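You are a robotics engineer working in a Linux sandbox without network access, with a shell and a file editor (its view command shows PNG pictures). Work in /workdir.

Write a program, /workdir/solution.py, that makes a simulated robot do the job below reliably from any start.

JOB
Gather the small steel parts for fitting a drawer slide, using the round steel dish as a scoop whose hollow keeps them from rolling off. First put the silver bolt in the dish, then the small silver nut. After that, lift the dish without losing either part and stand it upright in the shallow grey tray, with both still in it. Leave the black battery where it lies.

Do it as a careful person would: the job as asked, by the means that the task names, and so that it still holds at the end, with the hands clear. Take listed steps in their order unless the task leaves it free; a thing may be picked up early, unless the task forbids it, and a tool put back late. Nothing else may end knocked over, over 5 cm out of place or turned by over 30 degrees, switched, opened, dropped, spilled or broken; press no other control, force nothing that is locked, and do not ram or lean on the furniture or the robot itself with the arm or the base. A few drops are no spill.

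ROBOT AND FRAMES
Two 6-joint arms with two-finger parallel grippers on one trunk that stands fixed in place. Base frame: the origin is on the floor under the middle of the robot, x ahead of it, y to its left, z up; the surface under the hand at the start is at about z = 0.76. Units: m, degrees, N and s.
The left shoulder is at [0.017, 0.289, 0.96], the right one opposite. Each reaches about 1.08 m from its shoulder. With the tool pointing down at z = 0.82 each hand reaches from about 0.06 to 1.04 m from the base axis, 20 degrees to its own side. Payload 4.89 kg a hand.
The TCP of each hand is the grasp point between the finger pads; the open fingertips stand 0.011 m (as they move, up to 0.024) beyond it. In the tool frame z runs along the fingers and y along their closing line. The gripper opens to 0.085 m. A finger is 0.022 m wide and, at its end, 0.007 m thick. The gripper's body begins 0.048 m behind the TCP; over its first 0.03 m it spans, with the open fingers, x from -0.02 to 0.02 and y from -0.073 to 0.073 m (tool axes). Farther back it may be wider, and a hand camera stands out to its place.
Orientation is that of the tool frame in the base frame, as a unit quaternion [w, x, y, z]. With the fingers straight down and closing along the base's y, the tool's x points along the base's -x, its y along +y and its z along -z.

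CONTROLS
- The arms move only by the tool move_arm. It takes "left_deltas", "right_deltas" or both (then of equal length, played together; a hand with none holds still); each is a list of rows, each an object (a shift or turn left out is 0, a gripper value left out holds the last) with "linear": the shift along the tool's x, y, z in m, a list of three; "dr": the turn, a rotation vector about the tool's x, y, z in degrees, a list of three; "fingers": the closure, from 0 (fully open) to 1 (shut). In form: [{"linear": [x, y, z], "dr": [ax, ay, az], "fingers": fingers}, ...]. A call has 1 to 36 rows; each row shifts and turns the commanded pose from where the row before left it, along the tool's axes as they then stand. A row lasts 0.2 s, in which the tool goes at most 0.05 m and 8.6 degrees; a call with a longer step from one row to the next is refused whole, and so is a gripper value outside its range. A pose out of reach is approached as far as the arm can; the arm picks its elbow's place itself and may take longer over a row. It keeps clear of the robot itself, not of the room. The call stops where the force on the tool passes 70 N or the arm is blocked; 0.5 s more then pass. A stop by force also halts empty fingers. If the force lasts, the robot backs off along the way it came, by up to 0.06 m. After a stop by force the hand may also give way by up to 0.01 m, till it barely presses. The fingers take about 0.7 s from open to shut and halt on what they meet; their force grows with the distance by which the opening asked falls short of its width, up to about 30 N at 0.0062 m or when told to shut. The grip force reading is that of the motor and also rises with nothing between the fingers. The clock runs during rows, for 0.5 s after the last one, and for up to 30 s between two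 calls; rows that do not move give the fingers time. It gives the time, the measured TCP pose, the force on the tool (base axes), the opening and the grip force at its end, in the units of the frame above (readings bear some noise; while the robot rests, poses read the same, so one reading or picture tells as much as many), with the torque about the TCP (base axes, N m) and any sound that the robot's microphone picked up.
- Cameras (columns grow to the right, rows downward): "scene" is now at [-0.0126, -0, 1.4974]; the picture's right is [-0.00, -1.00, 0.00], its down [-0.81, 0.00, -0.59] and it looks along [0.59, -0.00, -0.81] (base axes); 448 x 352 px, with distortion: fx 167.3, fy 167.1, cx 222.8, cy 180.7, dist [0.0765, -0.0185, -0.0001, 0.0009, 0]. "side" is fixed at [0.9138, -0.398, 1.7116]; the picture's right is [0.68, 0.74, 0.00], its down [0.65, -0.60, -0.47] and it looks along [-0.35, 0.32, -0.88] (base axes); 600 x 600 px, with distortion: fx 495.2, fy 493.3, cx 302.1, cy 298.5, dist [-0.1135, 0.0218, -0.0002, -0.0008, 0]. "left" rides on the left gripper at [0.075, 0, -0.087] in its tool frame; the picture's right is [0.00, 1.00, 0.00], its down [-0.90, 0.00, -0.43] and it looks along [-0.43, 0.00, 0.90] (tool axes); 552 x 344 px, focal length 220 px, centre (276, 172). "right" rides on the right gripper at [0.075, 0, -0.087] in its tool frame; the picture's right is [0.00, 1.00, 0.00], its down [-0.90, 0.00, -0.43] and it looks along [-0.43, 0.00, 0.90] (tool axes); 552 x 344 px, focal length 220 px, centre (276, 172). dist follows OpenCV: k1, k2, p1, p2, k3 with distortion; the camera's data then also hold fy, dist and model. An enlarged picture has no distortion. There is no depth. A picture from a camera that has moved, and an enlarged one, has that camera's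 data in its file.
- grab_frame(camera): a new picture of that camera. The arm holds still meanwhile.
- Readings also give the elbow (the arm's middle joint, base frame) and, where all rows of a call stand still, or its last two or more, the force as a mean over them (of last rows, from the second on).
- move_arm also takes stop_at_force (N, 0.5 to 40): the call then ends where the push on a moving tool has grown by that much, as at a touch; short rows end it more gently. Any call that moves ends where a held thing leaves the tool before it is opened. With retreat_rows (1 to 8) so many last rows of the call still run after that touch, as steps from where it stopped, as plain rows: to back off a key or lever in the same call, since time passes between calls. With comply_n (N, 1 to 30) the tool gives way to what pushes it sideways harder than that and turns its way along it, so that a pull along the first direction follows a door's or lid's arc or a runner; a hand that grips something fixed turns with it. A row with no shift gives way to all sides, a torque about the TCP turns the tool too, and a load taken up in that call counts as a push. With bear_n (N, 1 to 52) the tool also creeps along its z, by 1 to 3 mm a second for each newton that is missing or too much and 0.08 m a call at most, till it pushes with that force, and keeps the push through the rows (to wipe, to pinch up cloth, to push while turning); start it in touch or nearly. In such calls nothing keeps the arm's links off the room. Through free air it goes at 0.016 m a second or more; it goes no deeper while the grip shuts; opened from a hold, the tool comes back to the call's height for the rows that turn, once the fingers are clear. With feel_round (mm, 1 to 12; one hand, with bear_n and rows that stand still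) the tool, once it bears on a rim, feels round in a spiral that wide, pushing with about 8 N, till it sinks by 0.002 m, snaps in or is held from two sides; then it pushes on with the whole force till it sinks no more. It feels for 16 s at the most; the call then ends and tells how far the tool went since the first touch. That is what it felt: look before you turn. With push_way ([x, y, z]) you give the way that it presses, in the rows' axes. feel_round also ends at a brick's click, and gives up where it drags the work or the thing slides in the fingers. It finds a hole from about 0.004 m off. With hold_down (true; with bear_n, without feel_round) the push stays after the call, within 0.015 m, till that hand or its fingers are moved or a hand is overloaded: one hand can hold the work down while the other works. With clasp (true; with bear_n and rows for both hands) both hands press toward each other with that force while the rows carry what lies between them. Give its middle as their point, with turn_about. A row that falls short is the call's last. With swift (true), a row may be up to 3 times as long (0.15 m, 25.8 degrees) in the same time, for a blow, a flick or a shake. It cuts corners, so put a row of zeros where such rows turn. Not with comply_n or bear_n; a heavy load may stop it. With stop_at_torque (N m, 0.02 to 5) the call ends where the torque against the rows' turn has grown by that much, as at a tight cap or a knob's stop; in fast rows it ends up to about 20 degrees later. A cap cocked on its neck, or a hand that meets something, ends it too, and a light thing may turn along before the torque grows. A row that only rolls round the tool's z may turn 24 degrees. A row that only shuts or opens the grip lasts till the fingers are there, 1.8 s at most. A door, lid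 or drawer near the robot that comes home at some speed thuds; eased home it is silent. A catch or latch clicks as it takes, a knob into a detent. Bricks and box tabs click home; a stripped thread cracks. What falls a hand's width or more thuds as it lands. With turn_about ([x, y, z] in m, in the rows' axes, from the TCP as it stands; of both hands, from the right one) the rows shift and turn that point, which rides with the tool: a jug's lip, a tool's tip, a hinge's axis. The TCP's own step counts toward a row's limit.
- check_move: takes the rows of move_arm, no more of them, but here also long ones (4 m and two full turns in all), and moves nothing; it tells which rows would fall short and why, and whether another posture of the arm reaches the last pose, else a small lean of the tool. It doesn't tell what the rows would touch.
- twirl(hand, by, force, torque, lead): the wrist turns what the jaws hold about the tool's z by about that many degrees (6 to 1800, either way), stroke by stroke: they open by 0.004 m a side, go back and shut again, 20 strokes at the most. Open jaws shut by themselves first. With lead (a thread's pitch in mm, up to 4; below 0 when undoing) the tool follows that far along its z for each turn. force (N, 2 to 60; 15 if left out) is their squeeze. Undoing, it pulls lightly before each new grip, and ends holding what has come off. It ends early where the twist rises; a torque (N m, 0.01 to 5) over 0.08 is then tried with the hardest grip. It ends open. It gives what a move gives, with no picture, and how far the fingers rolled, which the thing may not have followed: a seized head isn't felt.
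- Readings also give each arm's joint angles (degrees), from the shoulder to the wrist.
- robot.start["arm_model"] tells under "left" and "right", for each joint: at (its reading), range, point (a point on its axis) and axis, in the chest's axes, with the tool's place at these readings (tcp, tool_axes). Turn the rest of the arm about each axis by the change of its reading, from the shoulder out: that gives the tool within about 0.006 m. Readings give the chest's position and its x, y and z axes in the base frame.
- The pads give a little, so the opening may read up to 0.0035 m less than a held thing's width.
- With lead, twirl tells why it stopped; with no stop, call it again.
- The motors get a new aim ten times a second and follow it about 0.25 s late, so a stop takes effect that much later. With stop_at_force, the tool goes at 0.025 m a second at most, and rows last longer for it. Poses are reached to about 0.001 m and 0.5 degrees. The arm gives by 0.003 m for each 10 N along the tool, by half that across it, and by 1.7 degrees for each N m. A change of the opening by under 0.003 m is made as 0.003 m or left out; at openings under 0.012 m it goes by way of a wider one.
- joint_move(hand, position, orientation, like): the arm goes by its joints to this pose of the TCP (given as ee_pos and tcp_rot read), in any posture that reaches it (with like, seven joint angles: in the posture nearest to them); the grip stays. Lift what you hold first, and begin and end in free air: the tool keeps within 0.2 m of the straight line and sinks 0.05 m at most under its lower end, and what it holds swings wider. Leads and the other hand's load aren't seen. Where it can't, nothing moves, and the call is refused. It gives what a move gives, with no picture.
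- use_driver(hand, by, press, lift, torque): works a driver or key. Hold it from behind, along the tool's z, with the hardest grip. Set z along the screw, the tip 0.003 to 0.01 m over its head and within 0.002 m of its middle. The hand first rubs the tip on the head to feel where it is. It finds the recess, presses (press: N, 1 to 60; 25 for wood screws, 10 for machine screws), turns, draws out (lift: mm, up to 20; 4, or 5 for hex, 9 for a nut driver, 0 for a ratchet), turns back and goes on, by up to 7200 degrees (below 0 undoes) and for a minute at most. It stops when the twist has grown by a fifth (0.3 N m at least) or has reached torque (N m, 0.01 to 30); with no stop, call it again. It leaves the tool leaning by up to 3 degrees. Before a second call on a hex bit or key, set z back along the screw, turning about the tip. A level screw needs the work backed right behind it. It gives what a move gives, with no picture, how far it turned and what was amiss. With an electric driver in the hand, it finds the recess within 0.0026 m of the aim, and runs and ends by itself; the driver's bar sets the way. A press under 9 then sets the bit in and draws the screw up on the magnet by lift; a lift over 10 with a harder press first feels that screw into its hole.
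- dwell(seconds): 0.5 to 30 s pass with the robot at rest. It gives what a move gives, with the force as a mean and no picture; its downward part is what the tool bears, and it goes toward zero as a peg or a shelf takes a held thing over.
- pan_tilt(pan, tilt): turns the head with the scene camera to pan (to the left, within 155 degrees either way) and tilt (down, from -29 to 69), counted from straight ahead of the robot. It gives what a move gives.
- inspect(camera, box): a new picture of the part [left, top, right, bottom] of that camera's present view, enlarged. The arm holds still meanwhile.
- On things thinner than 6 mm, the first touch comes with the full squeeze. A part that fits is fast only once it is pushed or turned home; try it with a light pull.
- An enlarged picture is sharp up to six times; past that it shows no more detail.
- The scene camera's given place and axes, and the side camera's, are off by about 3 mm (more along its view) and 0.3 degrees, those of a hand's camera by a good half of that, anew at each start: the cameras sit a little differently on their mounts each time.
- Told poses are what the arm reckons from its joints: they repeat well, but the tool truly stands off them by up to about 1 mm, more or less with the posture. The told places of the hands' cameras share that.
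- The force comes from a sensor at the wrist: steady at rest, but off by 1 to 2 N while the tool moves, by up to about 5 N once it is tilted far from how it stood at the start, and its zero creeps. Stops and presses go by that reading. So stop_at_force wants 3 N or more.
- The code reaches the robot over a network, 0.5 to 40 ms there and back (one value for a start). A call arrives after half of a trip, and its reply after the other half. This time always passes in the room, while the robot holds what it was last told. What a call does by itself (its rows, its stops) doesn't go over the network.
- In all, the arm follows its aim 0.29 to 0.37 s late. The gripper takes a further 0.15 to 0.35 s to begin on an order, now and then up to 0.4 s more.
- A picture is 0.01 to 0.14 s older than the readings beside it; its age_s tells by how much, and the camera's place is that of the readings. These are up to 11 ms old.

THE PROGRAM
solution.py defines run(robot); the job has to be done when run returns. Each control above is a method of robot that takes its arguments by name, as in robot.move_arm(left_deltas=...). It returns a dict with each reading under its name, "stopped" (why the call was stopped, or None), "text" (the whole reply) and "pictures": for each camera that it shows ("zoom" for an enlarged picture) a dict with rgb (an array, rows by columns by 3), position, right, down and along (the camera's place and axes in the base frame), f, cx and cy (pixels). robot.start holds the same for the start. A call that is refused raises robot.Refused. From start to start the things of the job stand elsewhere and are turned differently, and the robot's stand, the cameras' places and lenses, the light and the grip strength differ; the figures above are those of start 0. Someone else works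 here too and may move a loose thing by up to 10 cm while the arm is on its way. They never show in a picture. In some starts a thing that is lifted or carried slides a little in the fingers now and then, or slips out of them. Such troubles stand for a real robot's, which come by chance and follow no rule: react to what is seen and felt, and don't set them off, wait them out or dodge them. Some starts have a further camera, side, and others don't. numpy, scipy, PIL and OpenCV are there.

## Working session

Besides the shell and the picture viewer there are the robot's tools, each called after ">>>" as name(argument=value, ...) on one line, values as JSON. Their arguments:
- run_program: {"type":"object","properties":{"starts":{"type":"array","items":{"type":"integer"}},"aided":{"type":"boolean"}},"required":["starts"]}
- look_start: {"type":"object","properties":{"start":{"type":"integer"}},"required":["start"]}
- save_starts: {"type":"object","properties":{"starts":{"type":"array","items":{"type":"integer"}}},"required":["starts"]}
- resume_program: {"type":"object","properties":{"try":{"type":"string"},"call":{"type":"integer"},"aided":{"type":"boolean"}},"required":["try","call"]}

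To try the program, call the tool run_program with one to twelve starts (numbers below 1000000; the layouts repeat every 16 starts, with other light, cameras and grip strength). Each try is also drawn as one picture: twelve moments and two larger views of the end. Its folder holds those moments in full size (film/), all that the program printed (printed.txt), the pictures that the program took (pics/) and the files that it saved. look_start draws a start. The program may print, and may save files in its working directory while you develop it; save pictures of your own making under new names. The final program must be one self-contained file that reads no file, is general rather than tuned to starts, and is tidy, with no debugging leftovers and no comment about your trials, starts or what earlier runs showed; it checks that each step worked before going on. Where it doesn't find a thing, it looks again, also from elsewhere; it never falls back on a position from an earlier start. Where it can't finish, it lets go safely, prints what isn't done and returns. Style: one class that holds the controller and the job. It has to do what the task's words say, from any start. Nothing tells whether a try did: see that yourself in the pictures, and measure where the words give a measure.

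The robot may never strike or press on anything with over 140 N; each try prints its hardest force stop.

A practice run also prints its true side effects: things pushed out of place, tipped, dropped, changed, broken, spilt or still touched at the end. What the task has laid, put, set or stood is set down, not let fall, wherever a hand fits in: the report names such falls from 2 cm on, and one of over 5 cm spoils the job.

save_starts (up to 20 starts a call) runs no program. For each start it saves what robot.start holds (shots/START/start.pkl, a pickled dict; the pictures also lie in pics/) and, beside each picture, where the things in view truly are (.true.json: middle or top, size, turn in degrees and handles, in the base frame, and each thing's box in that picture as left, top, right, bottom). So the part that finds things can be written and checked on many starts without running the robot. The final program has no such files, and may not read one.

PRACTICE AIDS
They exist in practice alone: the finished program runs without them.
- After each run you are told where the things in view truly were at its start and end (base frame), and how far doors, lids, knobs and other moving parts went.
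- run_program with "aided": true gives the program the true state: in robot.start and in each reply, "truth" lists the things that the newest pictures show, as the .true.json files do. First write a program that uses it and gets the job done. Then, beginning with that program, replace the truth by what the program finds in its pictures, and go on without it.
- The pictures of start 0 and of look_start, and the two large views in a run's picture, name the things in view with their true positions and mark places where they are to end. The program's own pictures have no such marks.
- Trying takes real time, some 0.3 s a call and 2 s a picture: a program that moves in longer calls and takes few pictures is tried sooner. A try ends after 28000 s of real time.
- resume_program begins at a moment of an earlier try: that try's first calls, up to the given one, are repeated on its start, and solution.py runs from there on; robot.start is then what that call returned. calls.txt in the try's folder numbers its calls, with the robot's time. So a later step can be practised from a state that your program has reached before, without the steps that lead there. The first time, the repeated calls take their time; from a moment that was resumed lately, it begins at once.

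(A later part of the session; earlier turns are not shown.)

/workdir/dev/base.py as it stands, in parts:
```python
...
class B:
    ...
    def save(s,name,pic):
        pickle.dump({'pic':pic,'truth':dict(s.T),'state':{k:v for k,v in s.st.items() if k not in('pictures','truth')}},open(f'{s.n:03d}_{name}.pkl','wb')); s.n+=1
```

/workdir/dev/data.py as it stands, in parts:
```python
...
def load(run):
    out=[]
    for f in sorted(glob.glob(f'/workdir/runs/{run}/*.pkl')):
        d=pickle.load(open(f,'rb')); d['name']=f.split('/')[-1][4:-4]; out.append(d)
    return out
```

>>> run_program(starts=[304,305,306,307,308,309,310,311,312,313,314,315])

```text
start 304: the program ran to its end; ended at 119 s after 90 calls; force stops 0; side effects: none; picture: runs/018_start304/film.png
truly, at the start (base frame, m): bolt middle [0.58, -0.262, 0.769], turned -144.0 degrees; steel dish middle [0.743, -0.215, 0.784], turned -171.0 degrees; nut middle [0.647, -0.382, 0.764], turned 150.0 degrees; bench tray top [0.694, 0.336, 0.763], turned -54.0 degrees; old tape strip middle [0.623, -0.485, 0.763]; bench tray middle [0.694, 0.336, 0.771], turned -54.0 degrees
truly, at the end (base frame, m): bolt middle [0.693, 0.327, 0.776], turned -148.0 degrees; steel dish middle [0.695, 0.326, 0.787], turned -176.0 degrees; nut middle [0.706, 0.305, 0.771], turned 54.0 degrees; bench tray top [0.694, 0.336, 0.763], turned -54.0 degrees
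Done: the dish stands in the tray with the bolt and the nut in it.

start 305: the program ran to its end; ended at 118 s after 104 calls; force stops 0; side effects: none; picture: runs/018_start305/film.png
truly, at the start (base frame, m): bolt middle [0.55, -0.427, 0.769], turned -12.0 degrees; steel dish middle [0.452, -0.134, 0.784], turned -84.0 degrees; nut middle [0.79, -0.149, 0.764], turned 11.0 degrees; bench tray top [0.596, 0.168, 0.763], turned -71.0 degrees; bench tray middle [0.596, 0.168, 0.771], turned -71.0 degrees; old tape strip middle [0.673, -0.535, 0.763]
truly, at the end (base frame, m): bolt middle [0.591, 0.169, 0.774], turned -33.0 degrees; steel dish middle [0.592, 0.166, 0.787], turned -89.0 degrees; nut middle [0.578, 0.147, 0.771], turned 1.0 degrees; bench tray top [0.596, 0.168, 0.763], turned -71.0 degrees
Done: the dish stands in the tray with the bolt and the nut in it.

start 306: the program ran to its end; ended at 117 s after 102 calls; force stops 0; side effects: none; picture: runs/018_start306/film.png
truly, at the start (base frame, m): bolt middle [0.39, -0.129, 0.769], turned 73.0 degrees; steel dish middle [0.533, 0.005, 0.784], turned -32.0 degrees; nut middle [0.544, -0.295, 0.764], turned 85.0 degrees; bench tray top [0.668, 0.411, 0.763], turned 170.0 degrees; bench tray middle [0.668, 0.411, 0.771], turned 170.0 degrees; battery middle [0.66, -0.03, 0.767], turned -90.0 degrees; old tape strip middle [0.623, -0.485, 0.763]
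truly, at the end (base frame, m): bolt middle [0.661, 0.412, 0.776], turned 73.0 degrees; steel dish middle [0.669, 0.411, 0.787], turned -33.0 degrees; nut middle [0.688, 0.407, 0.771], turned 54.0 degrees; bench tray top [0.668, 0.411, 0.763], turned 170.0 degrees
Done: the dish stands in the tray with the bolt and the nut in it.

start 307: the program ran to its end; ended at 112 s after 99 calls; force stops 0; side effects: none; picture: runs/018_start307/film.png
truly, at the start (base frame, m): bolt middle [0.338, -0.138, 0.769], turned 117.0 degrees; steel dish middle [0.485, -0.01, 0.784], turned 38.0 degrees; nut middle [0.625, -0.172, 0.764], turned -48.0 degrees; bench tray top [0.411, 0.254, 0.763], turned 132.0 degrees; bench tray middle [0.411, 0.254, 0.771], turned 132.0 degrees; old tape strip middle [0.573, -0.485, 0.763]; battery middle [0.605, -0.03, 0.767], turned -90.0 degrees
truly, at the end (base frame, m): bolt middle [0.413, 0.258, 0.776], turned 87.0 degrees; steel dish middle [0.408, 0.258, 0.787], turned 8.0 degrees; nut middle [0.386, 0.256, 0.771], turned -62.0 degrees; bench tray top [0.411, 0.254, 0.763], turned 132.0 degrees
Done: the dish stands in the tray with the bolt and the nut in it.

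start 308: the program ran to its end; ended at 174 s after 153 calls; force stops 0; side effects: none; picture: runs/018_start308/film.png
truly, at the start (base frame, m): bolt middle [0.361, 0.117, 0.769], turned -51.0 degrees; steel dish middle [0.422, -0.09, 0.784], turned 79.0 degrees; nut middle [0.77, -0.144, 0.764], turned -82.0 degrees; bench tray top [0.455, 0.339, 0.763], turned 147.0 degrees; bench tray middle [0.455, 0.339, 0.771], turned 147.0 degrees; battery middle [0.68, 0.069, 0.767], turned -90.0 degrees
truly, at the end (base frame, m): bolt middle [0.455, 0.342, 0.776], turned -66.0 degrees; steel dish middle [0.451, 0.339, 0.787], turned 65.0 degrees; nut middle [0.431, 0.33, 0.771], turned -36.0 degrees; bench tray top [0.455, 0.339, 0.763], turned 147.0 degrees
Done: the dish stands in the tray with the bolt and the nut in it.

start 309: the program ran to its end; ended at 112 s after 98 calls; force stops 0; side effects: none; picture: runs/018_start309/film.png
truly, at the start (base frame, m): bolt middle [0.359, -0.24, 0.769], turned -117.0 degrees; steel dish middle [0.55, -0.12, 0.784], turned -70.0 degrees; nut middle [0.8, -0.345, 0.764], turned 58.0 degrees; bench tray top [0.43, 0.182, 0.763], turned -67.0 degrees; old tape strip middle [0.573, -0.435, 0.763]; bench tray middle [0.43, 0.182, 0.771], turned -67.0 degrees; battery middle [0.68, -0.091, 0.767], turned -90.0 degrees
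truly, at the end (base frame, m): bolt middle [0.423, 0.183, 0.776], turned -115.0 degrees; steel dish middle [0.428, 0.18, 0.787], turned -68.0 degrees; nut middle [0.445, 0.168, 0.771], turned 31.0 degrees; bench tray top [0.43, 0.182, 0.763], turned -67.0 degrees; old tape strip middle [0.573, -0.435, 0.763]
Done: the dish stands in the tray with the bolt and the nut in it.

start 310: the program ran to its end; ended at 143 s after 100 calls; force stops 0; side effects: none; picture: runs/018_start310/film.png
truly, at the start (base frame, m): bolt middle [0.581, -0.152, 0.769], turned 107.0 degrees; steel dish middle [0.383, -0.012, 0.784], turned 153.0 degrees; nut middle [0.781, -0.186, 0.764], turned -11.0 degrees; bench tray top [0.488, 0.415, 0.763], turned 177.0 degrees; bench tray middle [0.488, 0.415, 0.771], turned 177.0 degrees; old tape strip middle [0.573, -0.435, 0.763]
truly, at the end (base frame, m): bolt middle [0.487, 0.415, 0.776], turned 107.0 degrees; steel dish middle [0.485, 0.416, 0.787], turned 153.0 degrees; nut middle [0.462, 0.406, 0.771], turned 19.0 degrees; bench tray top [0.488, 0.415, 0.763], turned 177.0 degrees; bench tray middle [0.488, 0.415, 0.771], turned 177.0 degrees
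Done: the dish stands in the tray with the bolt and the nut in it.

start 311: the program ran to its end; ended at 147 s after 128 calls; force stops 0; side effects: none; picture: runs/018_start311/film.png
truly, at the start (base frame, m): bolt middle [0.417, 0.034, 0.769], turned -22.0 degrees; steel dish middle [0.534, 0.2, 0.784], turned 109.0 degrees; nut middle [0.447, -0.109, 0.764], turned -31.0 degrees; bench tray top [0.854, 0.444, 0.763], turned 166.0 degrees
truly, at the end (base frame, m): bolt middle [0.859, 0.451, 0.776], turned -65.0 degrees; steel dish middle [0.854, 0.447, 0.787], turned 67.0 degrees; nut middle [0.836, 0.437, 0.771], turned -145.0 degrees; bench tray top [0.854, 0.444, 0.763], turned 166.0 degrees
Done: the dish stands in the tray with the bolt and the nut in it.

start 312: the program ran to its end; ended at 131 s after 120 calls; force stops 0; side effects: none; picture: runs/018_start312/film.png
truly, at the start (base frame, m): bolt middle [0.533, -0.197, 0.769], turned 19.0 degrees; steel dish middle [0.739, -0.289, 0.784], turned -157.0 degrees; nut middle [0.394, -0.307, 0.764], turned -76.0 degrees; bench tray top [0.59, 0.055, 0.763], turned 53.0 degrees; bench tray middle [0.59, 0.055, 0.771], turned 53.0 degrees; old tape strip middle [0.623, -0.485, 0.763]
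truly, at the end (base frame, m): bolt middle [0.588, 0.062, 0.776], turned 14.0 degrees; steel dish middle [0.591, 0.055, 0.787], turned -160.0 degrees; nut middle [0.601, 0.04, 0.771], turned -131.0 degrees; bench tray top [0.59, 0.055, 0.763], turned 53.0 degrees
Done: the dish stands in the tray with the bolt and the nut in it.

start 313: the program ran to its end; ended at 152 s after 132 calls; force stops 0; side effects: none; picture: runs/018_start313/film.png
truly, at the start (base frame, m): bolt middle [0.491, -0.381, 0.769], turned -57.0 degrees; steel dish middle [0.61, 0.033, 0.784], turned -136.0 degrees; nut middle [0.891, -0.113, 0.764], turned 155.0 degrees; bench tray top [0.803, 0.344, 0.763], turned 94.0 degrees; bench tray middle [0.803, 0.344, 0.771], turned 94.0 degrees; old tape strip middle [0.673, -0.535, 0.763]; battery middle [0.78, -0.022, 0.767], turned -90.0 degrees
truly, at the end (base frame, m): bolt middle [0.806, 0.349, 0.776], turned -59.0 degrees; steel dish middle [0.804, 0.349, 0.787], turned -137.0 degrees; nut middle [0.785, 0.331, 0.771], turned -146.0 degrees; bench tray top [0.803, 0.344, 0.763], turned 94.0 degrees
Done: the dish stands in the tray with the bolt and the nut in it.

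start 314: the program ran to its end; ended at 134 s after 114 calls; force stops 0; side effects: none; picture: runs/018_start314/film.png
truly, at the start (base frame, m): bolt middle [0.454, -0.379, 0.769], turned 98.0 degrees; steel dish middle [0.517, -0.041, 0.784], turned 76.0 degrees; nut middle [0.469, -0.297, 0.764], turned -72.0 degrees; bench tray top [0.745, 0.334, 0.763], turned -165.0 degrees; battery middle [0.659, -0.03, 0.767], turned -90.0 degrees; old tape strip middle [0.673, -0.485, 0.763]; bench tray middle [0.745, 0.334, 0.771], turned -165.0 degrees
truly, at the end (base frame, m): bolt middle [0.752, 0.335, 0.776], turned 116.0 degrees; steel dish middle [0.744, 0.333, 0.787], turned 92.0 degrees; nut middle [0.726, 0.323, 0.771], turned -35.0 degrees; bench tray top [0.745, 0.334, 0.763], turned -165.0 degrees
Done: the dish stands in the tray with the bolt and the nut in it.

start 315: the program ran to its end; ended at 116 s after 89 calls; force stops 0; side effects: none; picture: runs/018_start315/film.png
truly, at the start (base frame, m): bolt middle [0.53, -0.285, 0.769], turned -54.0 degrees; steel dish middle [0.599, -0.132, 0.784], turned 98.0 degrees; nut middle [0.596, -0.414, 0.764], turned 170.0 degrees; bench tray top [0.799, 0.244, 0.763], turned -28.0 degrees; old tape strip middle [0.573, -0.535, 0.763]; bench tray middle [0.799, 0.244, 0.771], turned -28.0 degrees; battery middle [0.806, -0.08, 0.767], turned -90.0 degrees
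truly, at the end (base frame, m): bolt middle [0.802, 0.248, 0.776], turned -56.0 degrees; steel dish middle [0.799, 0.245, 0.787], turned 97.0 degrees; nut middle [0.78, 0.233, 0.771], turned -148.0 degrees; bench tray top [0.799, 0.244, 0.763], turned -28.0 degrees
Done: the dish stands in the tray with the bolt and the nut in it.
```

```bash
cd /workdir; cmp dev/main.py solution.py && echo "solution.py == dev/main.py"; ls runs/018_start308; for d in runs/018_start*; do echo "$d $(grep -c 'left the tool' $d/calls.txt) $(cat $d/printed.txt)"; done; sed -n 1,8p runs/018_start308/calls.txt | cut -c1-200
```

```text
solution.py == dev/main.py
calls.txt
film
film.png
pics
printed.txt
solution.py
runs/018_start304 0 Done: the dish stands in the tray with the bolt and the nut in it.
runs/018_start305 0 Done: the dish stands in the tray with the bolt and the nut in it.
runs/018_start306 0 Done: the dish stands in the tray with the bolt and the nut in it.
runs/018_start307 0 Done: the dish stands in the tray with the bolt and the nut in it.
runs/018_start308 0 Done: the dish stands in the tray with the bolt and the nut in it.
runs/018_start309 0 Done: the dish stands in the tray with the bolt and the nut in it.
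runs/018_start310 0 Done: the dish stands in the tray with the bolt and the nut in it.
runs/018_start311 0 Done: the dish stands in the tray with the bolt and the nut in it.
runs/018_start312 0 Done: the dish stands in the tray with the bolt and the nut in it.
runs/018_start313 0 Done: the dish stands in the tray with the bolt and the nut in it.
runs/018_start314 0 Done: the dish stands in the tray with the bolt and the nut in it.
runs/018_start315 0 Done: the dish stands in the tray with the bolt and the nut in it.
1 2.6 s move_arm
2 4.3 s move_arm
3 4.3 s grab_frame
4 6.0 s move_arm
5 6.0 s grab_frame
6 6.0 s inspect
7 6.0 s inspect
8 9.1 s move_arm
```

View /workdir/runs/018_start308/film.png

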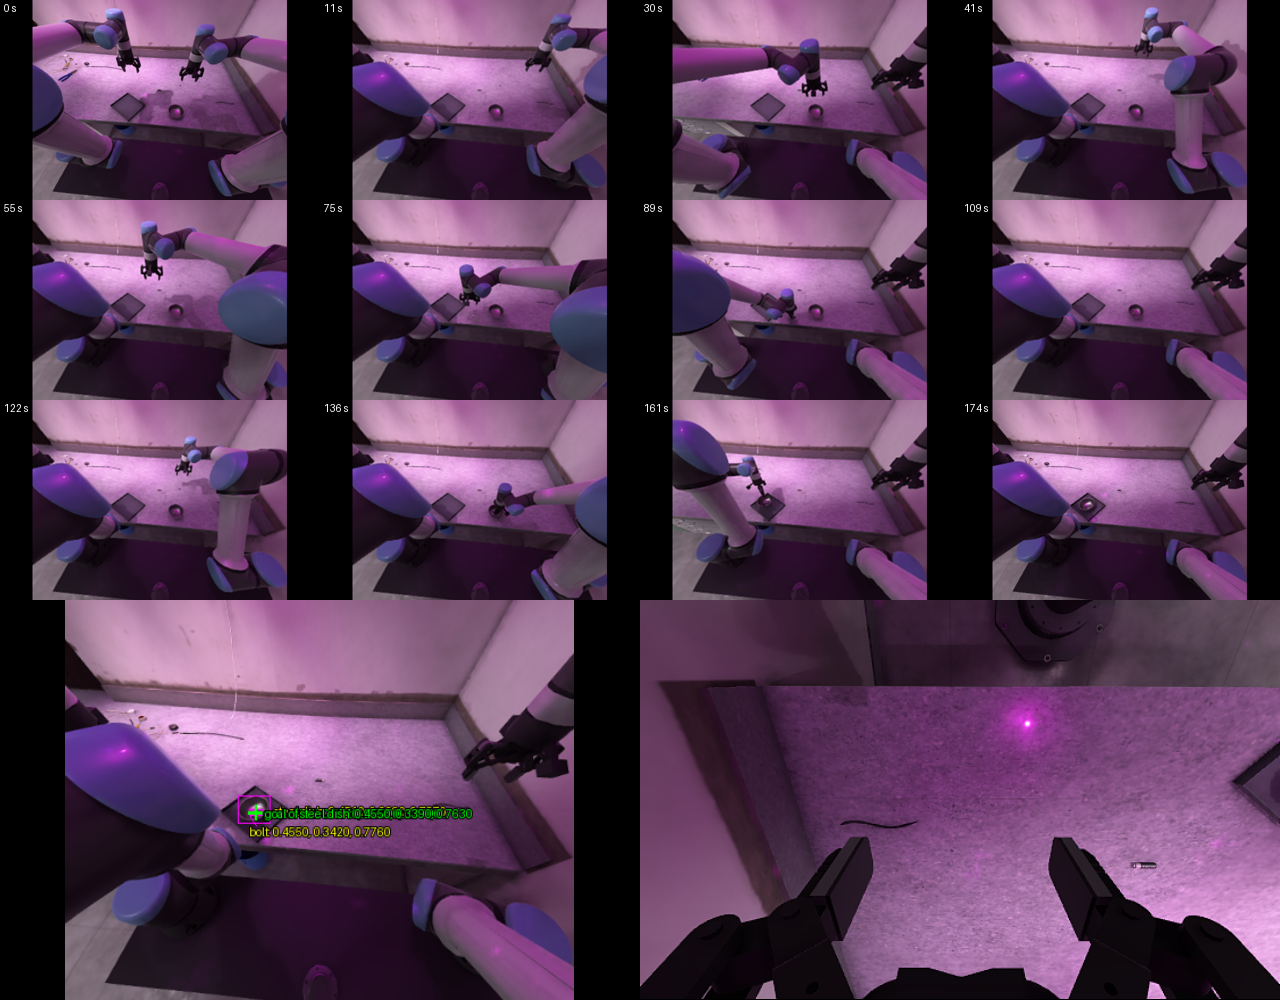

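>>> run_program(starts=[316,317,318,319,4000,4001,4002,4003,4004,4005,4006,4007])

```text
start 316: the program ran to its end; ended at 130 s after 102 calls; force stops 0; side effects: none; picture: runs/019_start316/film.png
truly, at the start (base frame, m): bolt middle [0.438, -0.216, 0.769], turned 178.0 degrees; steel dish middle [0.617, -0.079, 0.784], turned -173.0 degrees; nut middle [0.802, -0.39, 0.764], turned 10.0 degrees; bench tray top [0.768, 0.218, 0.763], turned 118.0 degrees; bench tray middle [0.768, 0.218, 0.771], turned 118.0 degrees; old tape strip middle [0.673, -0.535, 0.763]
truly, at the end (base frame, m): bolt middle [0.764, 0.223, 0.776], turned 178.0 degrees; steel dish middle [0.762, 0.216, 0.787], turned -173.0 degrees; nut middle [0.763, 0.191, 0.771], turned 85.0 degrees; bench tray top [0.768, 0.218, 0.763], turned 118.0 degrees
Done: the dish stands in the tray with the bolt and the nut in it.

start 317: the program ran to its end; ended at 141 s after 121 calls; force stops 0; side effects: none; picture: runs/019_start317/film.png
truly, at the start (base frame, m): bolt middle [0.631, -0.49, 0.769], turned -175.0 degrees; steel dish middle [0.462, -0.406, 0.784], turned -41.0 degrees; nut middle [0.633, -0.359, 0.764], turned 142.0 degrees; bench tray top [0.629, 0.082, 0.763], turned 41.0 degrees; old tape strip middle [0.573, -0.485, 0.763]; bench tray middle [0.629, 0.082, 0.771], turned 41.0 degrees
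truly, at the end (base frame, m): bolt middle [0.633, 0.085, 0.776], turned 113.0 degrees; steel dish middle [0.628, 0.081, 0.787], turned -115.0 degrees; nut middle [0.609, 0.075, 0.771], turned 143.0 degrees; bench tray top [0.629, 0.082, 0.763], turned 41.0 degrees
Done: the dish stands in the tray with the bolt and the nut in it.

start 318: the program ran to its end; ended at 159 s after 130 calls; force stops 0; side effects: none; picture: runs/019_start318/film.png
truly, at the start (base frame, m): bolt middle [0.485, -0.013, 0.769], turned -151.0 degrees; steel dish middle [0.724, -0.05, 0.784], turned 91.0 degrees; nut middle [0.499, -0.13, 0.764], turned 7.0 degrees; bench tray top [0.787, 0.413, 0.763], turned 47.0 degrees; bench tray middle [0.787, 0.413, 0.771], turned 47.0 degrees; battery middle [0.73, 0.096, 0.767], turned -90.0 degrees
truly, at the end (base frame, m): bolt middle [0.782, 0.42, 0.776], turned -147.0 degrees; steel dish middle [0.787, 0.412, 0.787], turned 96.0 degrees; nut middle [0.795, 0.395, 0.771], turned -62.0 degrees; bench tray top [0.787, 0.413, 0.763], turned 47.0 degrees
Done: the dish stands in the tray with the bolt and the nut in it.

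start 319: the program ran to its end; ended at 140 s after 118 calls; force stops 0; side effects: none; picture: runs/019_start319/film.png
truly, at the start (base frame, m): bolt middle [0.486, 0.064, 0.769], turned 7.0 degrees; steel dish middle [0.619, 0.157, 0.784], turned 173.0 degrees; nut middle [0.578, -0.185, 0.764], turned 141.0 degrees; bench tray top [0.876, 0.25, 0.763], turned 107.0 degrees; battery middle [0.748, -0.03, 0.767], turned -90.0 degrees; bench tray middle [0.876, 0.25, 0.771], turned 107.0 degrees
truly, at the end (base frame, m): bolt middle [0.879, 0.253, 0.776], turned -25.0 degrees; steel dish middle [0.878, 0.246, 0.787], turned 141.0 degrees; nut middle [0.869, 0.227, 0.771], turned -176.0 degrees; bench tray top [0.876, 0.25, 0.763], turned 107.0 degrees
Done: the dish stands in the tray with the bolt and the nut in it.

start 4000: the program ran to its end; ended at 136 s after 113 calls; force stops 0; side effects: none; picture: runs/019_start4000/film.png
truly, at the start (base frame, m): bolt middle [0.58, -0.262, 0.769], turned -144.0 degrees; steel dish middle [0.743, -0.215, 0.784], turned -171.0 degrees; nut middle [0.647, -0.382, 0.764], turned 150.0 degrees; bench tray top [0.694, 0.336, 0.763], turned -54.0 degrees; old tape strip middle [0.623, -0.485, 0.763]; battery middle [0.834, -0.03, 0.767], turned -90.0 degrees
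truly, at the end (base frame, m): bolt middle [0.688, 0.343, 0.774], turned -148.0 degrees; steel dish middle [0.692, 0.337, 0.787], turned -174.0 degrees; nut middle [0.7, 0.318, 0.771], turned 115.0 degrees; bench tray top [0.694, 0.336, 0.763], turned -54.0 degrees
Done: the dish stands in the tray with the bolt and the nut in it.

start 4001: the program ran to its end; ended at 107 s after 86 calls; force stops 0; side effects: none; picture: runs/019_start4001/film.png
truly, at the start (base frame, m): bolt middle [0.55, -0.427, 0.769], turned -12.0 degrees; steel dish middle [0.452, -0.134, 0.784], turned -84.0 degrees; nut middle [0.79, -0.149, 0.764], turned 11.0 degrees; bench tray top [0.596, 0.168, 0.763], turned -71.0 degrees; bench tray middle [0.596, 0.168, 0.771], turned -71.0 degrees; old tape strip middle [0.673, -0.535, 0.763]
truly, at the end (base frame, m): bolt middle [0.597, 0.18, 0.776], turned -13.0 degrees; steel dish middle [0.596, 0.171, 0.787], turned -84.0 degrees; nut middle [0.588, 0.154, 0.771], turned 10.0 degrees; bench tray top [0.596, 0.168, 0.763], turned -71.0 degrees
Done: the dish stands in the tray with the bolt and the nut in it.

start 4002: the program ran to its end; ended at 119 s after 101 calls; force stops 0; side effects: none; picture: runs/019_start4002/film.png
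truly, at the start (base frame, m): bolt middle [0.39, -0.129, 0.769], turned 73.0 degrees; steel dish middle [0.533, 0.005, 0.784], turned -32.0 degrees; nut middle [0.544, -0.295, 0.764], turned 85.0 degrees; bench tray top [0.668, 0.411, 0.763], turned 170.0 degrees; battery middle [0.66, -0.03, 0.767], turned -90.0 degrees; old tape strip middle [0.623, -0.485, 0.763]; bench tray middle [0.668, 0.411, 0.771], turned 170.0 degrees
truly, at the end (base frame, m): bolt middle [0.658, 0.413, 0.776], turned 74.0 degrees; steel dish middle [0.666, 0.411, 0.787], turned -30.0 degrees; nut middle [0.684, 0.407, 0.771], turned 42.0 degrees; bench tray top [0.668, 0.411, 0.763], turned 170.0 degrees
Done: the dish stands in the tray with the bolt and the nut in it.

start 4003: the program ran to its end; ended at 117 s after 99 calls; force stops 0; side effects: none; picture: runs/019_start4003/film.png
truly, at the start (base frame, m): bolt middle [0.338, -0.138, 0.769], turned 117.0 degrees; steel dish middle [0.485, -0.01, 0.784], turned 38.0 degrees; nut middle [0.625, -0.172, 0.764], turned -48.0 degrees; bench tray top [0.411, 0.254, 0.763], turned 132.0 degrees; bench tray middle [0.411, 0.254, 0.771], turned 132.0 degrees; battery middle [0.605, -0.03, 0.767], turned -90.0 degrees; old tape strip middle [0.573, -0.485, 0.763]
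truly, at the end (base frame, m): bolt middle [0.412, 0.256, 0.776], turned 81.0 degrees; steel dish middle [0.408, 0.258, 0.787], turned 3.0 degrees; nut middle [0.386, 0.261, 0.771], turned -68.0 degrees; bench tray top [0.411, 0.254, 0.763], turned 132.0 degrees
Done: the dish stands in the tray with the bolt and the nut in it.

start 4004: the program ran to its end; ended at 169 s after 140 calls; force stops 0; side effects: none; picture: runs/019_start4004/film.png
truly, at the start (base frame, m): bolt middle [0.361, 0.117, 0.769], turned -51.0 degrees; steel dish middle [0.422, -0.09, 0.784], turned 79.0 degrees; nut middle [0.77, -0.144, 0.764], turned -82.0 degrees; bench tray top [0.455, 0.339, 0.763], turned 147.0 degrees; bench tray middle [0.455, 0.339, 0.771], turned 147.0 degrees
truly, at the end (base frame, m): bolt middle [0.459, 0.339, 0.776], turned -67.0 degrees; steel dish middle [0.457, 0.336, 0.787], turned 64.0 degrees; nut middle [0.436, 0.329, 0.771], turned -39.0 degrees; bench tray top [0.455, 0.339, 0.763], turned 147.0 degrees
Done: the dish stands in the tray with the bolt and the nut in it.

start 4005: the program ran to its end; ended at 111 s after 98 calls; force stops 0; side effects: none; picture: runs/019_start4005/film.png
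truly, at the start (base frame, m): bolt middle [0.359, -0.24, 0.769], turned -117.0 degrees; steel dish middle [0.55, -0.12, 0.784], turned -70.0 degrees; nut middle [0.8, -0.345, 0.764], turned 58.0 degrees; bench tray top [0.43, 0.182, 0.763], turned -67.0 degrees; old tape strip middle [0.573, -0.435, 0.763]; bench tray middle [0.43, 0.182, 0.771], turned -67.0 degrees; battery middle [0.68, -0.091, 0.767], turned -90.0 degrees
truly, at the end (base frame, m): bolt middle [0.419, 0.191, 0.776], turned -113.0 degrees; steel dish middle [0.428, 0.185, 0.787], turned -68.0 degrees; nut middle [0.443, 0.176, 0.771], turned 28.0 degrees; bench tray top [0.43, 0.182, 0.763], turned -67.0 degrees; old tape strip middle [0.573, -0.435, 0.763]
Done: the dish stands in the tray with the bolt and the nut in it.

start 4006: the program ran to its end; ended at 160 s after 119 calls; force stops 0; side effects: none; picture: runs/019_start4006/film.png
truly, at the start (base frame, m): bolt middle [0.581, -0.152, 0.769], turned 107.0 degrees; steel dish middle [0.383, -0.012, 0.784], turned 153.0 degrees; nut middle [0.781, -0.186, 0.764], turned -11.0 degrees; bench tray top [0.488, 0.415, 0.763], turned 177.0 degrees; bench tray middle [0.488, 0.415, 0.771], turned 177.0 degrees; old tape strip middle [0.573, -0.435, 0.763]; battery middle [0.769, 0.02, 0.767], turned -90.0 degrees
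truly, at the end (base frame, m): bolt middle [0.492, 0.418, 0.775], turned 115.0 degrees; steel dish middle [0.487, 0.415, 0.787], turned 155.0 degrees; nut middle [0.466, 0.405, 0.771], turned 20.0 degrees; bench tray top [0.488, 0.415, 0.763], turned 177.0 degrees; bench tray middle [0.488, 0.415, 0.771], turned 177.0 degrees
Done: the dish stands in the tray with the bolt and the nut in it.

start 4007: the program ran to its end; ended at 152 s after 130 calls; force stops 0; side effects: none; picture: runs/019_start4007/film.png
truly, at the start (base frame, m): bolt middle [0.417, 0.034, 0.769], turned -22.0 degrees; steel dish middle [0.534, 0.2, 0.784], turned 109.0 degrees; nut middle [0.447, -0.109, 0.764], turned -31.0 degrees; bench tray top [0.854, 0.444, 0.763], turned 166.0 degrees; battery middle [0.73, 0.16, 0.767], turned -90.0 degrees; bench tray middle [0.854, 0.444, 0.771], turned 166.0 degrees
truly, at the end (base frame, m): bolt middle [0.856, 0.448, 0.776], turned -72.0 degrees; steel dish middle [0.851, 0.445, 0.787], turned 68.0 degrees; nut middle [0.832, 0.439, 0.771], turned -42.0 degrees; bench tray top [0.854, 0.444, 0.763], turned 166.0 degrees
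Done: the dish stands in the tray with the bolt and the nut in it.
```

```bash
cd /workdir; ls runs/017_start9/pics | head -8; cat runs/017_start9/pics/$(ls runs/017_start9/pics | grep json | sed -n 6p) | head -c 600; echo; sed -n 54,100p runs/017_start9/calls.txt | tr '\n' ';'; echo; grep -n 'left the tool\|> pick\|> lay' runs/017_start9/log.txt | cut -c1-110
```

```text
000_left.json
000_left.png
000_right.json
000_right.png
000_scene.json
000_scene.png
000_side.json
000_side.png
{"position": [0.5747, -0.1093, 1.1377], "right": [0.0002, 1.0, -0.0009], "down": [0.9035, 0.0002, 0.4287], "along": [0.4287, -0.0009, -0.9035], "f": 220.3, "cx": 276.0, "cy": 172.0, "age_s": 0.042}
54 54.8 s move_arm;55 54.8 s grab_frame;56 54.9 s inspect;57 57.6 s move_arm;58 57.6 s grab_frame;59 57.7 s inspect;60 59.0 s move_arm;61 60.8 s move_arm;62 61.6 s move_arm;63 62.9 s move_arm;64 64.3 s move_arm;65 65.8 s move_arm;66 68.5 s move_arm;67 68.5 s grab_frame;68 71.0 s move_arm;69 71.0 s grab_frame;70 71.0 s inspect;71 72.2 s move_arm;72 72.2 s grab_frame;73 72.3 s inspect;74 74.8 s move_arm;75 74.8 s grab_frame;76 74.9 s inspect;77 76.2 s move_arm;78 78.1 s move_arm;79 79.0 s move_arm;80 80.4 s move_arm;81 83.6 s move_arm;82 85.1 s move_arm;83 87.2 s move_arm;84 87.2 s grab_frame;85 88.7 s move_arm;86 88.7 s grab_frame;87 88.8 s inspect;88 90.3 s move_arm;89 90.3 s grab_frame;90 90.4 s inspect;91 90.4 s inspect;92 92.4 s move_arm;93 92.4 s grab_frame;94 92.4 s inspect;95 93.4 s move_arm;96 93.4 s grab_frame;97 93.4 s inspect;98 96.2 s move_arm;99 96.2 s grab_frame;100 96.2 s inspect;
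57:> pick (bolt)  t=51.9
72:> lay_in_dish (bolt)  t=62.9
74:  #64 t=64.3 r 17 rows [0.5138 -0.3114 0.8061 -56 -0 0] w 0.0 F [-0.2, -0.4, 0.5] stopped in row 5 (right h
81:> pick (bolt)  t=68.5
100:> lay_in_dish (bolt)  t=80.4
102:  #81 t=83.6 r 16 rows [0.5832 -0.0906 0.8058 -48 -0 0] w 0.0 F [-0.7, 0.4, 0.8] stopped in row 14 (right 
109:> pick (bolt)  t=87.2
141:> lay_in_dish (bolt)  t=101.5
159:> pick (nut)  t=114.2
173:> lay_in_dish (nut)  t=124.4
```

```bash
cd /workdir; python3 - <<'EOF'
import glob, json, os
for run in ['runs/017_start9','runs/017_start12']:
    out=[]
    for f in sorted(glob.glob(run+'/pics/*.json')):
        if 'true' in f: continue
        d=json.load(open(f))
        p=d.get('position') or d.get('camera',{}).get('position')
        out.append('%s:%.3f'%(os.path.basename(f)[:-5], p[2]) if p else os.path.basename(f))
    print(run, ' '.join(out))
EOF
```

```text
runs/017_start9 000_left:1.141 000_right:1.159 000_scene:1.505 000_side:1.642 003_right:1.186 006_right:1.138 007_zoom:1.138 008_zoom:1.138 010_right:1.038 014_left:1.158 017_left:0.998 018_zoom:0.998 020_left:0.998 021_zoom:0.998 025_right:1.136 026_zoom:1.136 027_zoom:1.136 029_right:1.138 030_zoom:1.138 033_right:1.137 034_zoom:1.137 036_right:0.998 037_zoom:0.998 039_right:1.135 040_zoom:1.135 043_right:0.998 044_zoom:0.998 046_right:1.137 047_zoom:1.137 049_right:0.998 050_zoom:0.998 053_right:1.119 054_zoom:1.119 055_zoom:1.119 057_right:0.987 058_zoom:0.987 060_right:1.037 063_right:1.000 064_zoom:1.000 066_right:0.896 067_zoom:0.896 077_right:1.037 079_right:0.997 080_zoom:0.997 082_right:0.998 083_zoom:0.998 086_right:0.896 087_zoom:0.896 097_right:1.038 099_right:0.999 100_zoom:0.999 102_right:1.138 103_zoom:1.138 104_zoom:1.138 107_right:0.998 108_zoom:0.998 110_right:0.998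 111_zoom:0.998 113_right:0.896 114_zoom:0.896 123_right:0.921 130_right:1.038 131_zoom:1.038 134_right:0.988 135_zoom:0.988 137_right:0.896 138_zoom:0.896 146_right:0.921 154_right:1.039 155_zoom:1.038 159_left:1.159 161_left:0.925 166_left:0.939 172_left:1.038 173_zoom:1.038 175_left:1.158
runs/017_start12 000_left:1.159 000_right:1.157 000_scene:1.501 000_side:1.526 003_right:1.187 006_right:1.139 007_zoom:1.139 008_zoom:1.139 010_right:1.038 014_left:1.157 017_left:0.988 018_zoom:0.988 022_right:1.137 023_zoom:1.137 024_zoom:1.137 027_right:0.998 028_zoom:0.998 030_right:1.137 031_zoom:1.137 034_right:0.998 035_zoom:0.998 037_right:1.038 039_right:0.998 040_zoom:0.998 043_right:0.895 044_zoom:0.895 046_right:1.038 048_right:0.997 049_zoom:0.997 052_right:1.137 053_zoom:1.137 055_right:1.138 056_zoom:1.138 058_right:0.998 059_zoom:0.998 062_right:0.998 063_zoom:0.998 065_right:0.896 066_zoom:0.896 075_right:0.921 082_right:1.038 083_zoom:1.038 085_right:0.999 086_zoom:0.999 089_right:0.896 090_zoom:0.895 099_right:0.922 106_right:1.038 107_zoom:1.038 111_left:1.158 114_left:0.926 119_left:0.935 125_left:1.038 126_zoom:1.038 128_left:1.158
```

```bash
cd /workdir; cat > dev/count.py <<'EOF'
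import glob, json, sys, os
tot=[0,0,0,0,0]
for pre in sys.argv[1:]:
  for run in sorted(glob.glob('runs/%s_start*'%pre), key=lambda r:int(r.split('start')[-1])):
    calls=[l.split()[-1] for l in open(run+'/calls.txt') if l.strip()]
    pics=[json.load(open(f)) for f in sorted(glob.glob(run+'/pics/*.json')) if 'true' not in f and not os.path.basename(f).startswith('000')]
    idx=[i for i,c in enumerate(calls) if c in ('grab_frame','inspect')]
    assert len(idx)==len(pics), (run,len(idx),len(pics))
    grasps=[]; gone=0; rim=0
    for k,(i,p) in enumerate(zip(idx,pics)):
        moves=(idx[k+1] if k+1<len(idx) else len(calls))-i-1
        if calls[i]=='inspect' and p['position'][2]<0.915:
            if moves>=4: grasps.append(moves)
            else: gone+=1
        if calls[i]=='grab_frame' and moves and p['position'][2]<0.97 and not 0.918<p['position'][2]<0.9235: rim+=1
    print(run.split('/')[-1], 'grasps', grasps, 'not-there', gone, 'low dish pics', rim)
    tot[0]+=len(grasps)-2; tot[1]+=len(grasps)>2; tot[2]+=gone; tot[3]+=gone>0; tot[4]+=rim>2
  print(pre, 'extra grasps %d in %d tries; not-there %d in %d tries; extra dish handling in %d tries'%tuple(tot)); tot=[0]*5
EOF
python3 dev/count.py 017 018 019; cmp solution.py runs/019_start4007/solution.py && cmp solution.py runs/018_start304/solution.py && echo same file
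```

```text
017_start4 grasps [6, 7, 6] not-there 0 low dish pics 2
017_start8 grasps [7, 6, 6] not-there 0 low dish pics 2
017_start9 grasps [7, 7, 6, 6] not-there 0 low dish pics 2
017_start12 grasps [6, 6] not-there 1 low dish pics 2
017_start13 grasps [6, 6] not-there 0 low dish pics 1
017_start15 grasps [6, 6] not-there 1 low dish pics 2
017_start25 grasps [7, 6, 6] not-there 0 low dish pics 2
017_start28 grasps [7, 7, 6, 6] not-there 0 low dish pics 2
017_start35 grasps [6, 6] not-there 1 low dish pics 2
017_start39 grasps [6, 7, 6] not-there 0 low dish pics 3
017_start44 grasps [6, 6] not-there 0 low dish pics 2
017_start210 grasps [7, 6, 6] not-there 0 low dish pics 2
017 extra grasps 9 in 7 tries; not-there 3 in 3 tries; extra dish handling in 1 tries
018_start304 grasps [6, 6] not-there 0 low dish pics 3
018_start305 grasps [8, 6, 6] not-there 0 low dish pics 2
018_start306 grasps [6, 6] not-there 0 low dish pics 2
018_start307 grasps [6, 6] not-there 0 low dish pics 2
018_start308 grasps [6, 6] not-there 1 low dish pics 2
018_start309 grasps [6, 6] not-there 0 low dish pics 2
018_start310 grasps [6, 6] not-there 0 low dish pics 2
018_start311 grasps [6, 6] not-there 1 low dish pics 2
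018_start312 grasps [6, 7, 6] not-there 0 low dish pics 2
018_start313 grasps [6, 6] not-there 1 low dish pics 2
018_start314 grasps [6, 6] not-there 1 low dish pics 2
018_start315 grasps [6, 6] not-there 0 low dish pics 2
018 extra grasps 2 in 2 tries; not-there 4 in 4 tries; extra dish handling in 1 tries
019_start316 grasps [6, 6] not-there 0 low dish pics 2
019_start317 grasps [6, 6] not-there 0 low dish pics 2
019_start318 grasps [6, 6] not-there 1 low dish pics 2
019_start319 grasps [6, 6] not-there 0 low dish pics 2
019_start4000 grasps [7, 6, 6] not-there 0 low dish pics 2
019_start4001 grasps [6, 6] not-there 0 low dish pics 2
019_start4002 grasps [6, 6] not-there 0 low dish pics 2
019_start4003 grasps [6, 6] not-there 0 low dish pics 2
019_start4004 grasps [6, 6] not-there 1 low dish pics 2
019_start4005 grasps [6, 6] not-there 0 low dish pics 2
019_start4006 grasps [7, 6, 6] not-there 0 low dish pics 2
019_start4007 grasps [6, 6] not-there 1 low dish pics 2
019 extra grasps 2 in 2 tries; not-there 3 in 3 tries; extra dish handling in 0 tries
same file
```

```bash
cd /workdir; python3 - <<'EOF'
import glob, json, os
from PIL import Image, ImageDraw
rows=[]
for run in ['018_start305','018_start312','019_start4000','019_start4006']:
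    run='runs/'+run
    calls=[l.split()[-1] for l in open(run+'/calls.txt') if l.strip()]
    fs=[f for f in sorted(glob.glob(run+'/pics/*.json')) if 'true' not in f and not os.path.basename(f).startswith('000')]
    pics=[json.load(open(f)) for f in fs]
    idx=[i for i,c in enumerate(calls) if c in ('grab_frame','inspect')]
    pre=[k for k,(i,p) in enumerate(zip(idx,pics)) if calls[i]=='inspect' and p['position'][2]<0.915]
    k=next(k for k in pre if idx[k+1]-idx[k]-1>=7); k2=next(j for j in pre if j>k)
    print(run, 'first grasp at', pics[k]['position'][:2], 'again at', pics[k2]['position'][:2])
    rows.append((run,[fs[k], fs[k+1], fs[k2-2], fs[k2]]))
run='runs/018_start304'
fs=[f for f in sorted(glob.glob(run+'/pics/*.json')) if 'true' not in f]
print([(os.path.basename(f), json.load(open(f))['position']) for f in fs[-8:]])
print(open(run+'/calls.txt').read().replace('\n',';')[-520:])
rows.append((run, fs[-6:-2]))
W,H=345,215
im=Image.new('RGB',(4*W,len(rows)*H)); d=ImageDraw.Draw(im)
for r,(run,fl) in enumerate(rows):
    for c,f in enumerate(fl):
        t=Image.open(f[:-5]+'.png').convert('RGB'); t.thumbnail((W,H)); im.paste(t,(c*W,r*H)); d.text((c*W+3,r*H+3),run[9:]+' '+os.path.basename(f)[:-5],fill='yellow')
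im.save('v/a.png')
EOF
```

```text
runs/018_start305 first grasp at [0.4709, -0.4125] again at [0.4138, -0.2385]
runs/018_start312 first grasp at [0.3274, -0.2873] again at [0.3695, -0.2812]
runs/019_start4000 first grasp at [0.5198, -0.3103] again at [0.5188, -0.3083]
runs/019_start4006 first grasp at [0.5567, -0.0821] again at [0.5339, -0.0808]
[('084_zoom.json', [0.7114, -0.2173, 1.0378]), ('088_left.json', [0.6441, 0.331, 1.1574]), ('091_left.json', [0.6237, -0.1615, 0.9268]), ('096_left.json', [0.5817, 0.3747, 0.9362]), ('098_left.json', [0.5818, 0.3743, 0.8959]), ('103_left.json', [0.6617, 0.3295, 1.0387]), ('104_zoom.json', [0.6616, 0.3294, 1.0387]), ('106_left.json', [0.6447, 0.3297, 1.1574])]
e;65 75.0 s move_arm;66 77.3 s move_arm;67 78.6 s move_arm;68 80.2 s move_arm;69 82.5 s move_arm;70 82.5 s grab_frame;71 82.6 s inspect;72 86.0 s move_arm;73 90.0 s move_arm;74 90.0 s grab_frame;75 94.8 s move_arm;76 94.8 s grab_frame;77 97.9 s move_arm;78 99.2 s move_arm;79 106.0 s move_arm;80 106.0 s grab_frame;81 109.2 s move_arm;82 109.2 s grab_frame;83 110.7 s move_arm;84 112.1 s move_arm;85 114.2 s move_arm;86 114.2 s grab_frame;87 114.3 s inspect;88 115.9 s move_arm;89 115.9 s grab_frame;90 119.1 s move_arm;
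```

View /workdir/v/a.png

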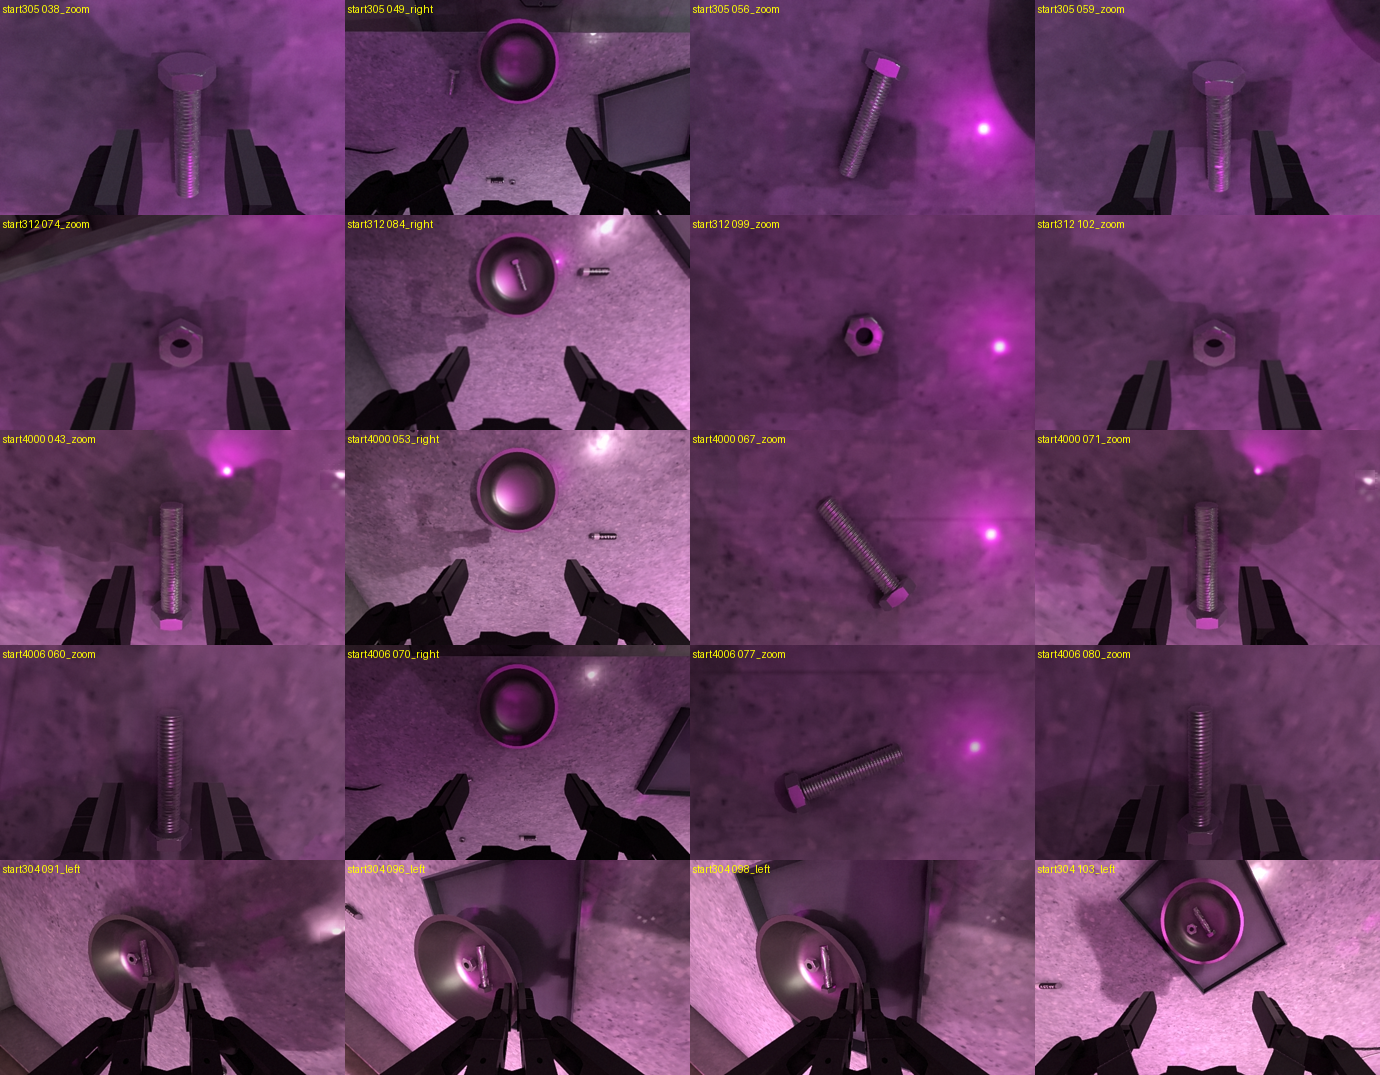

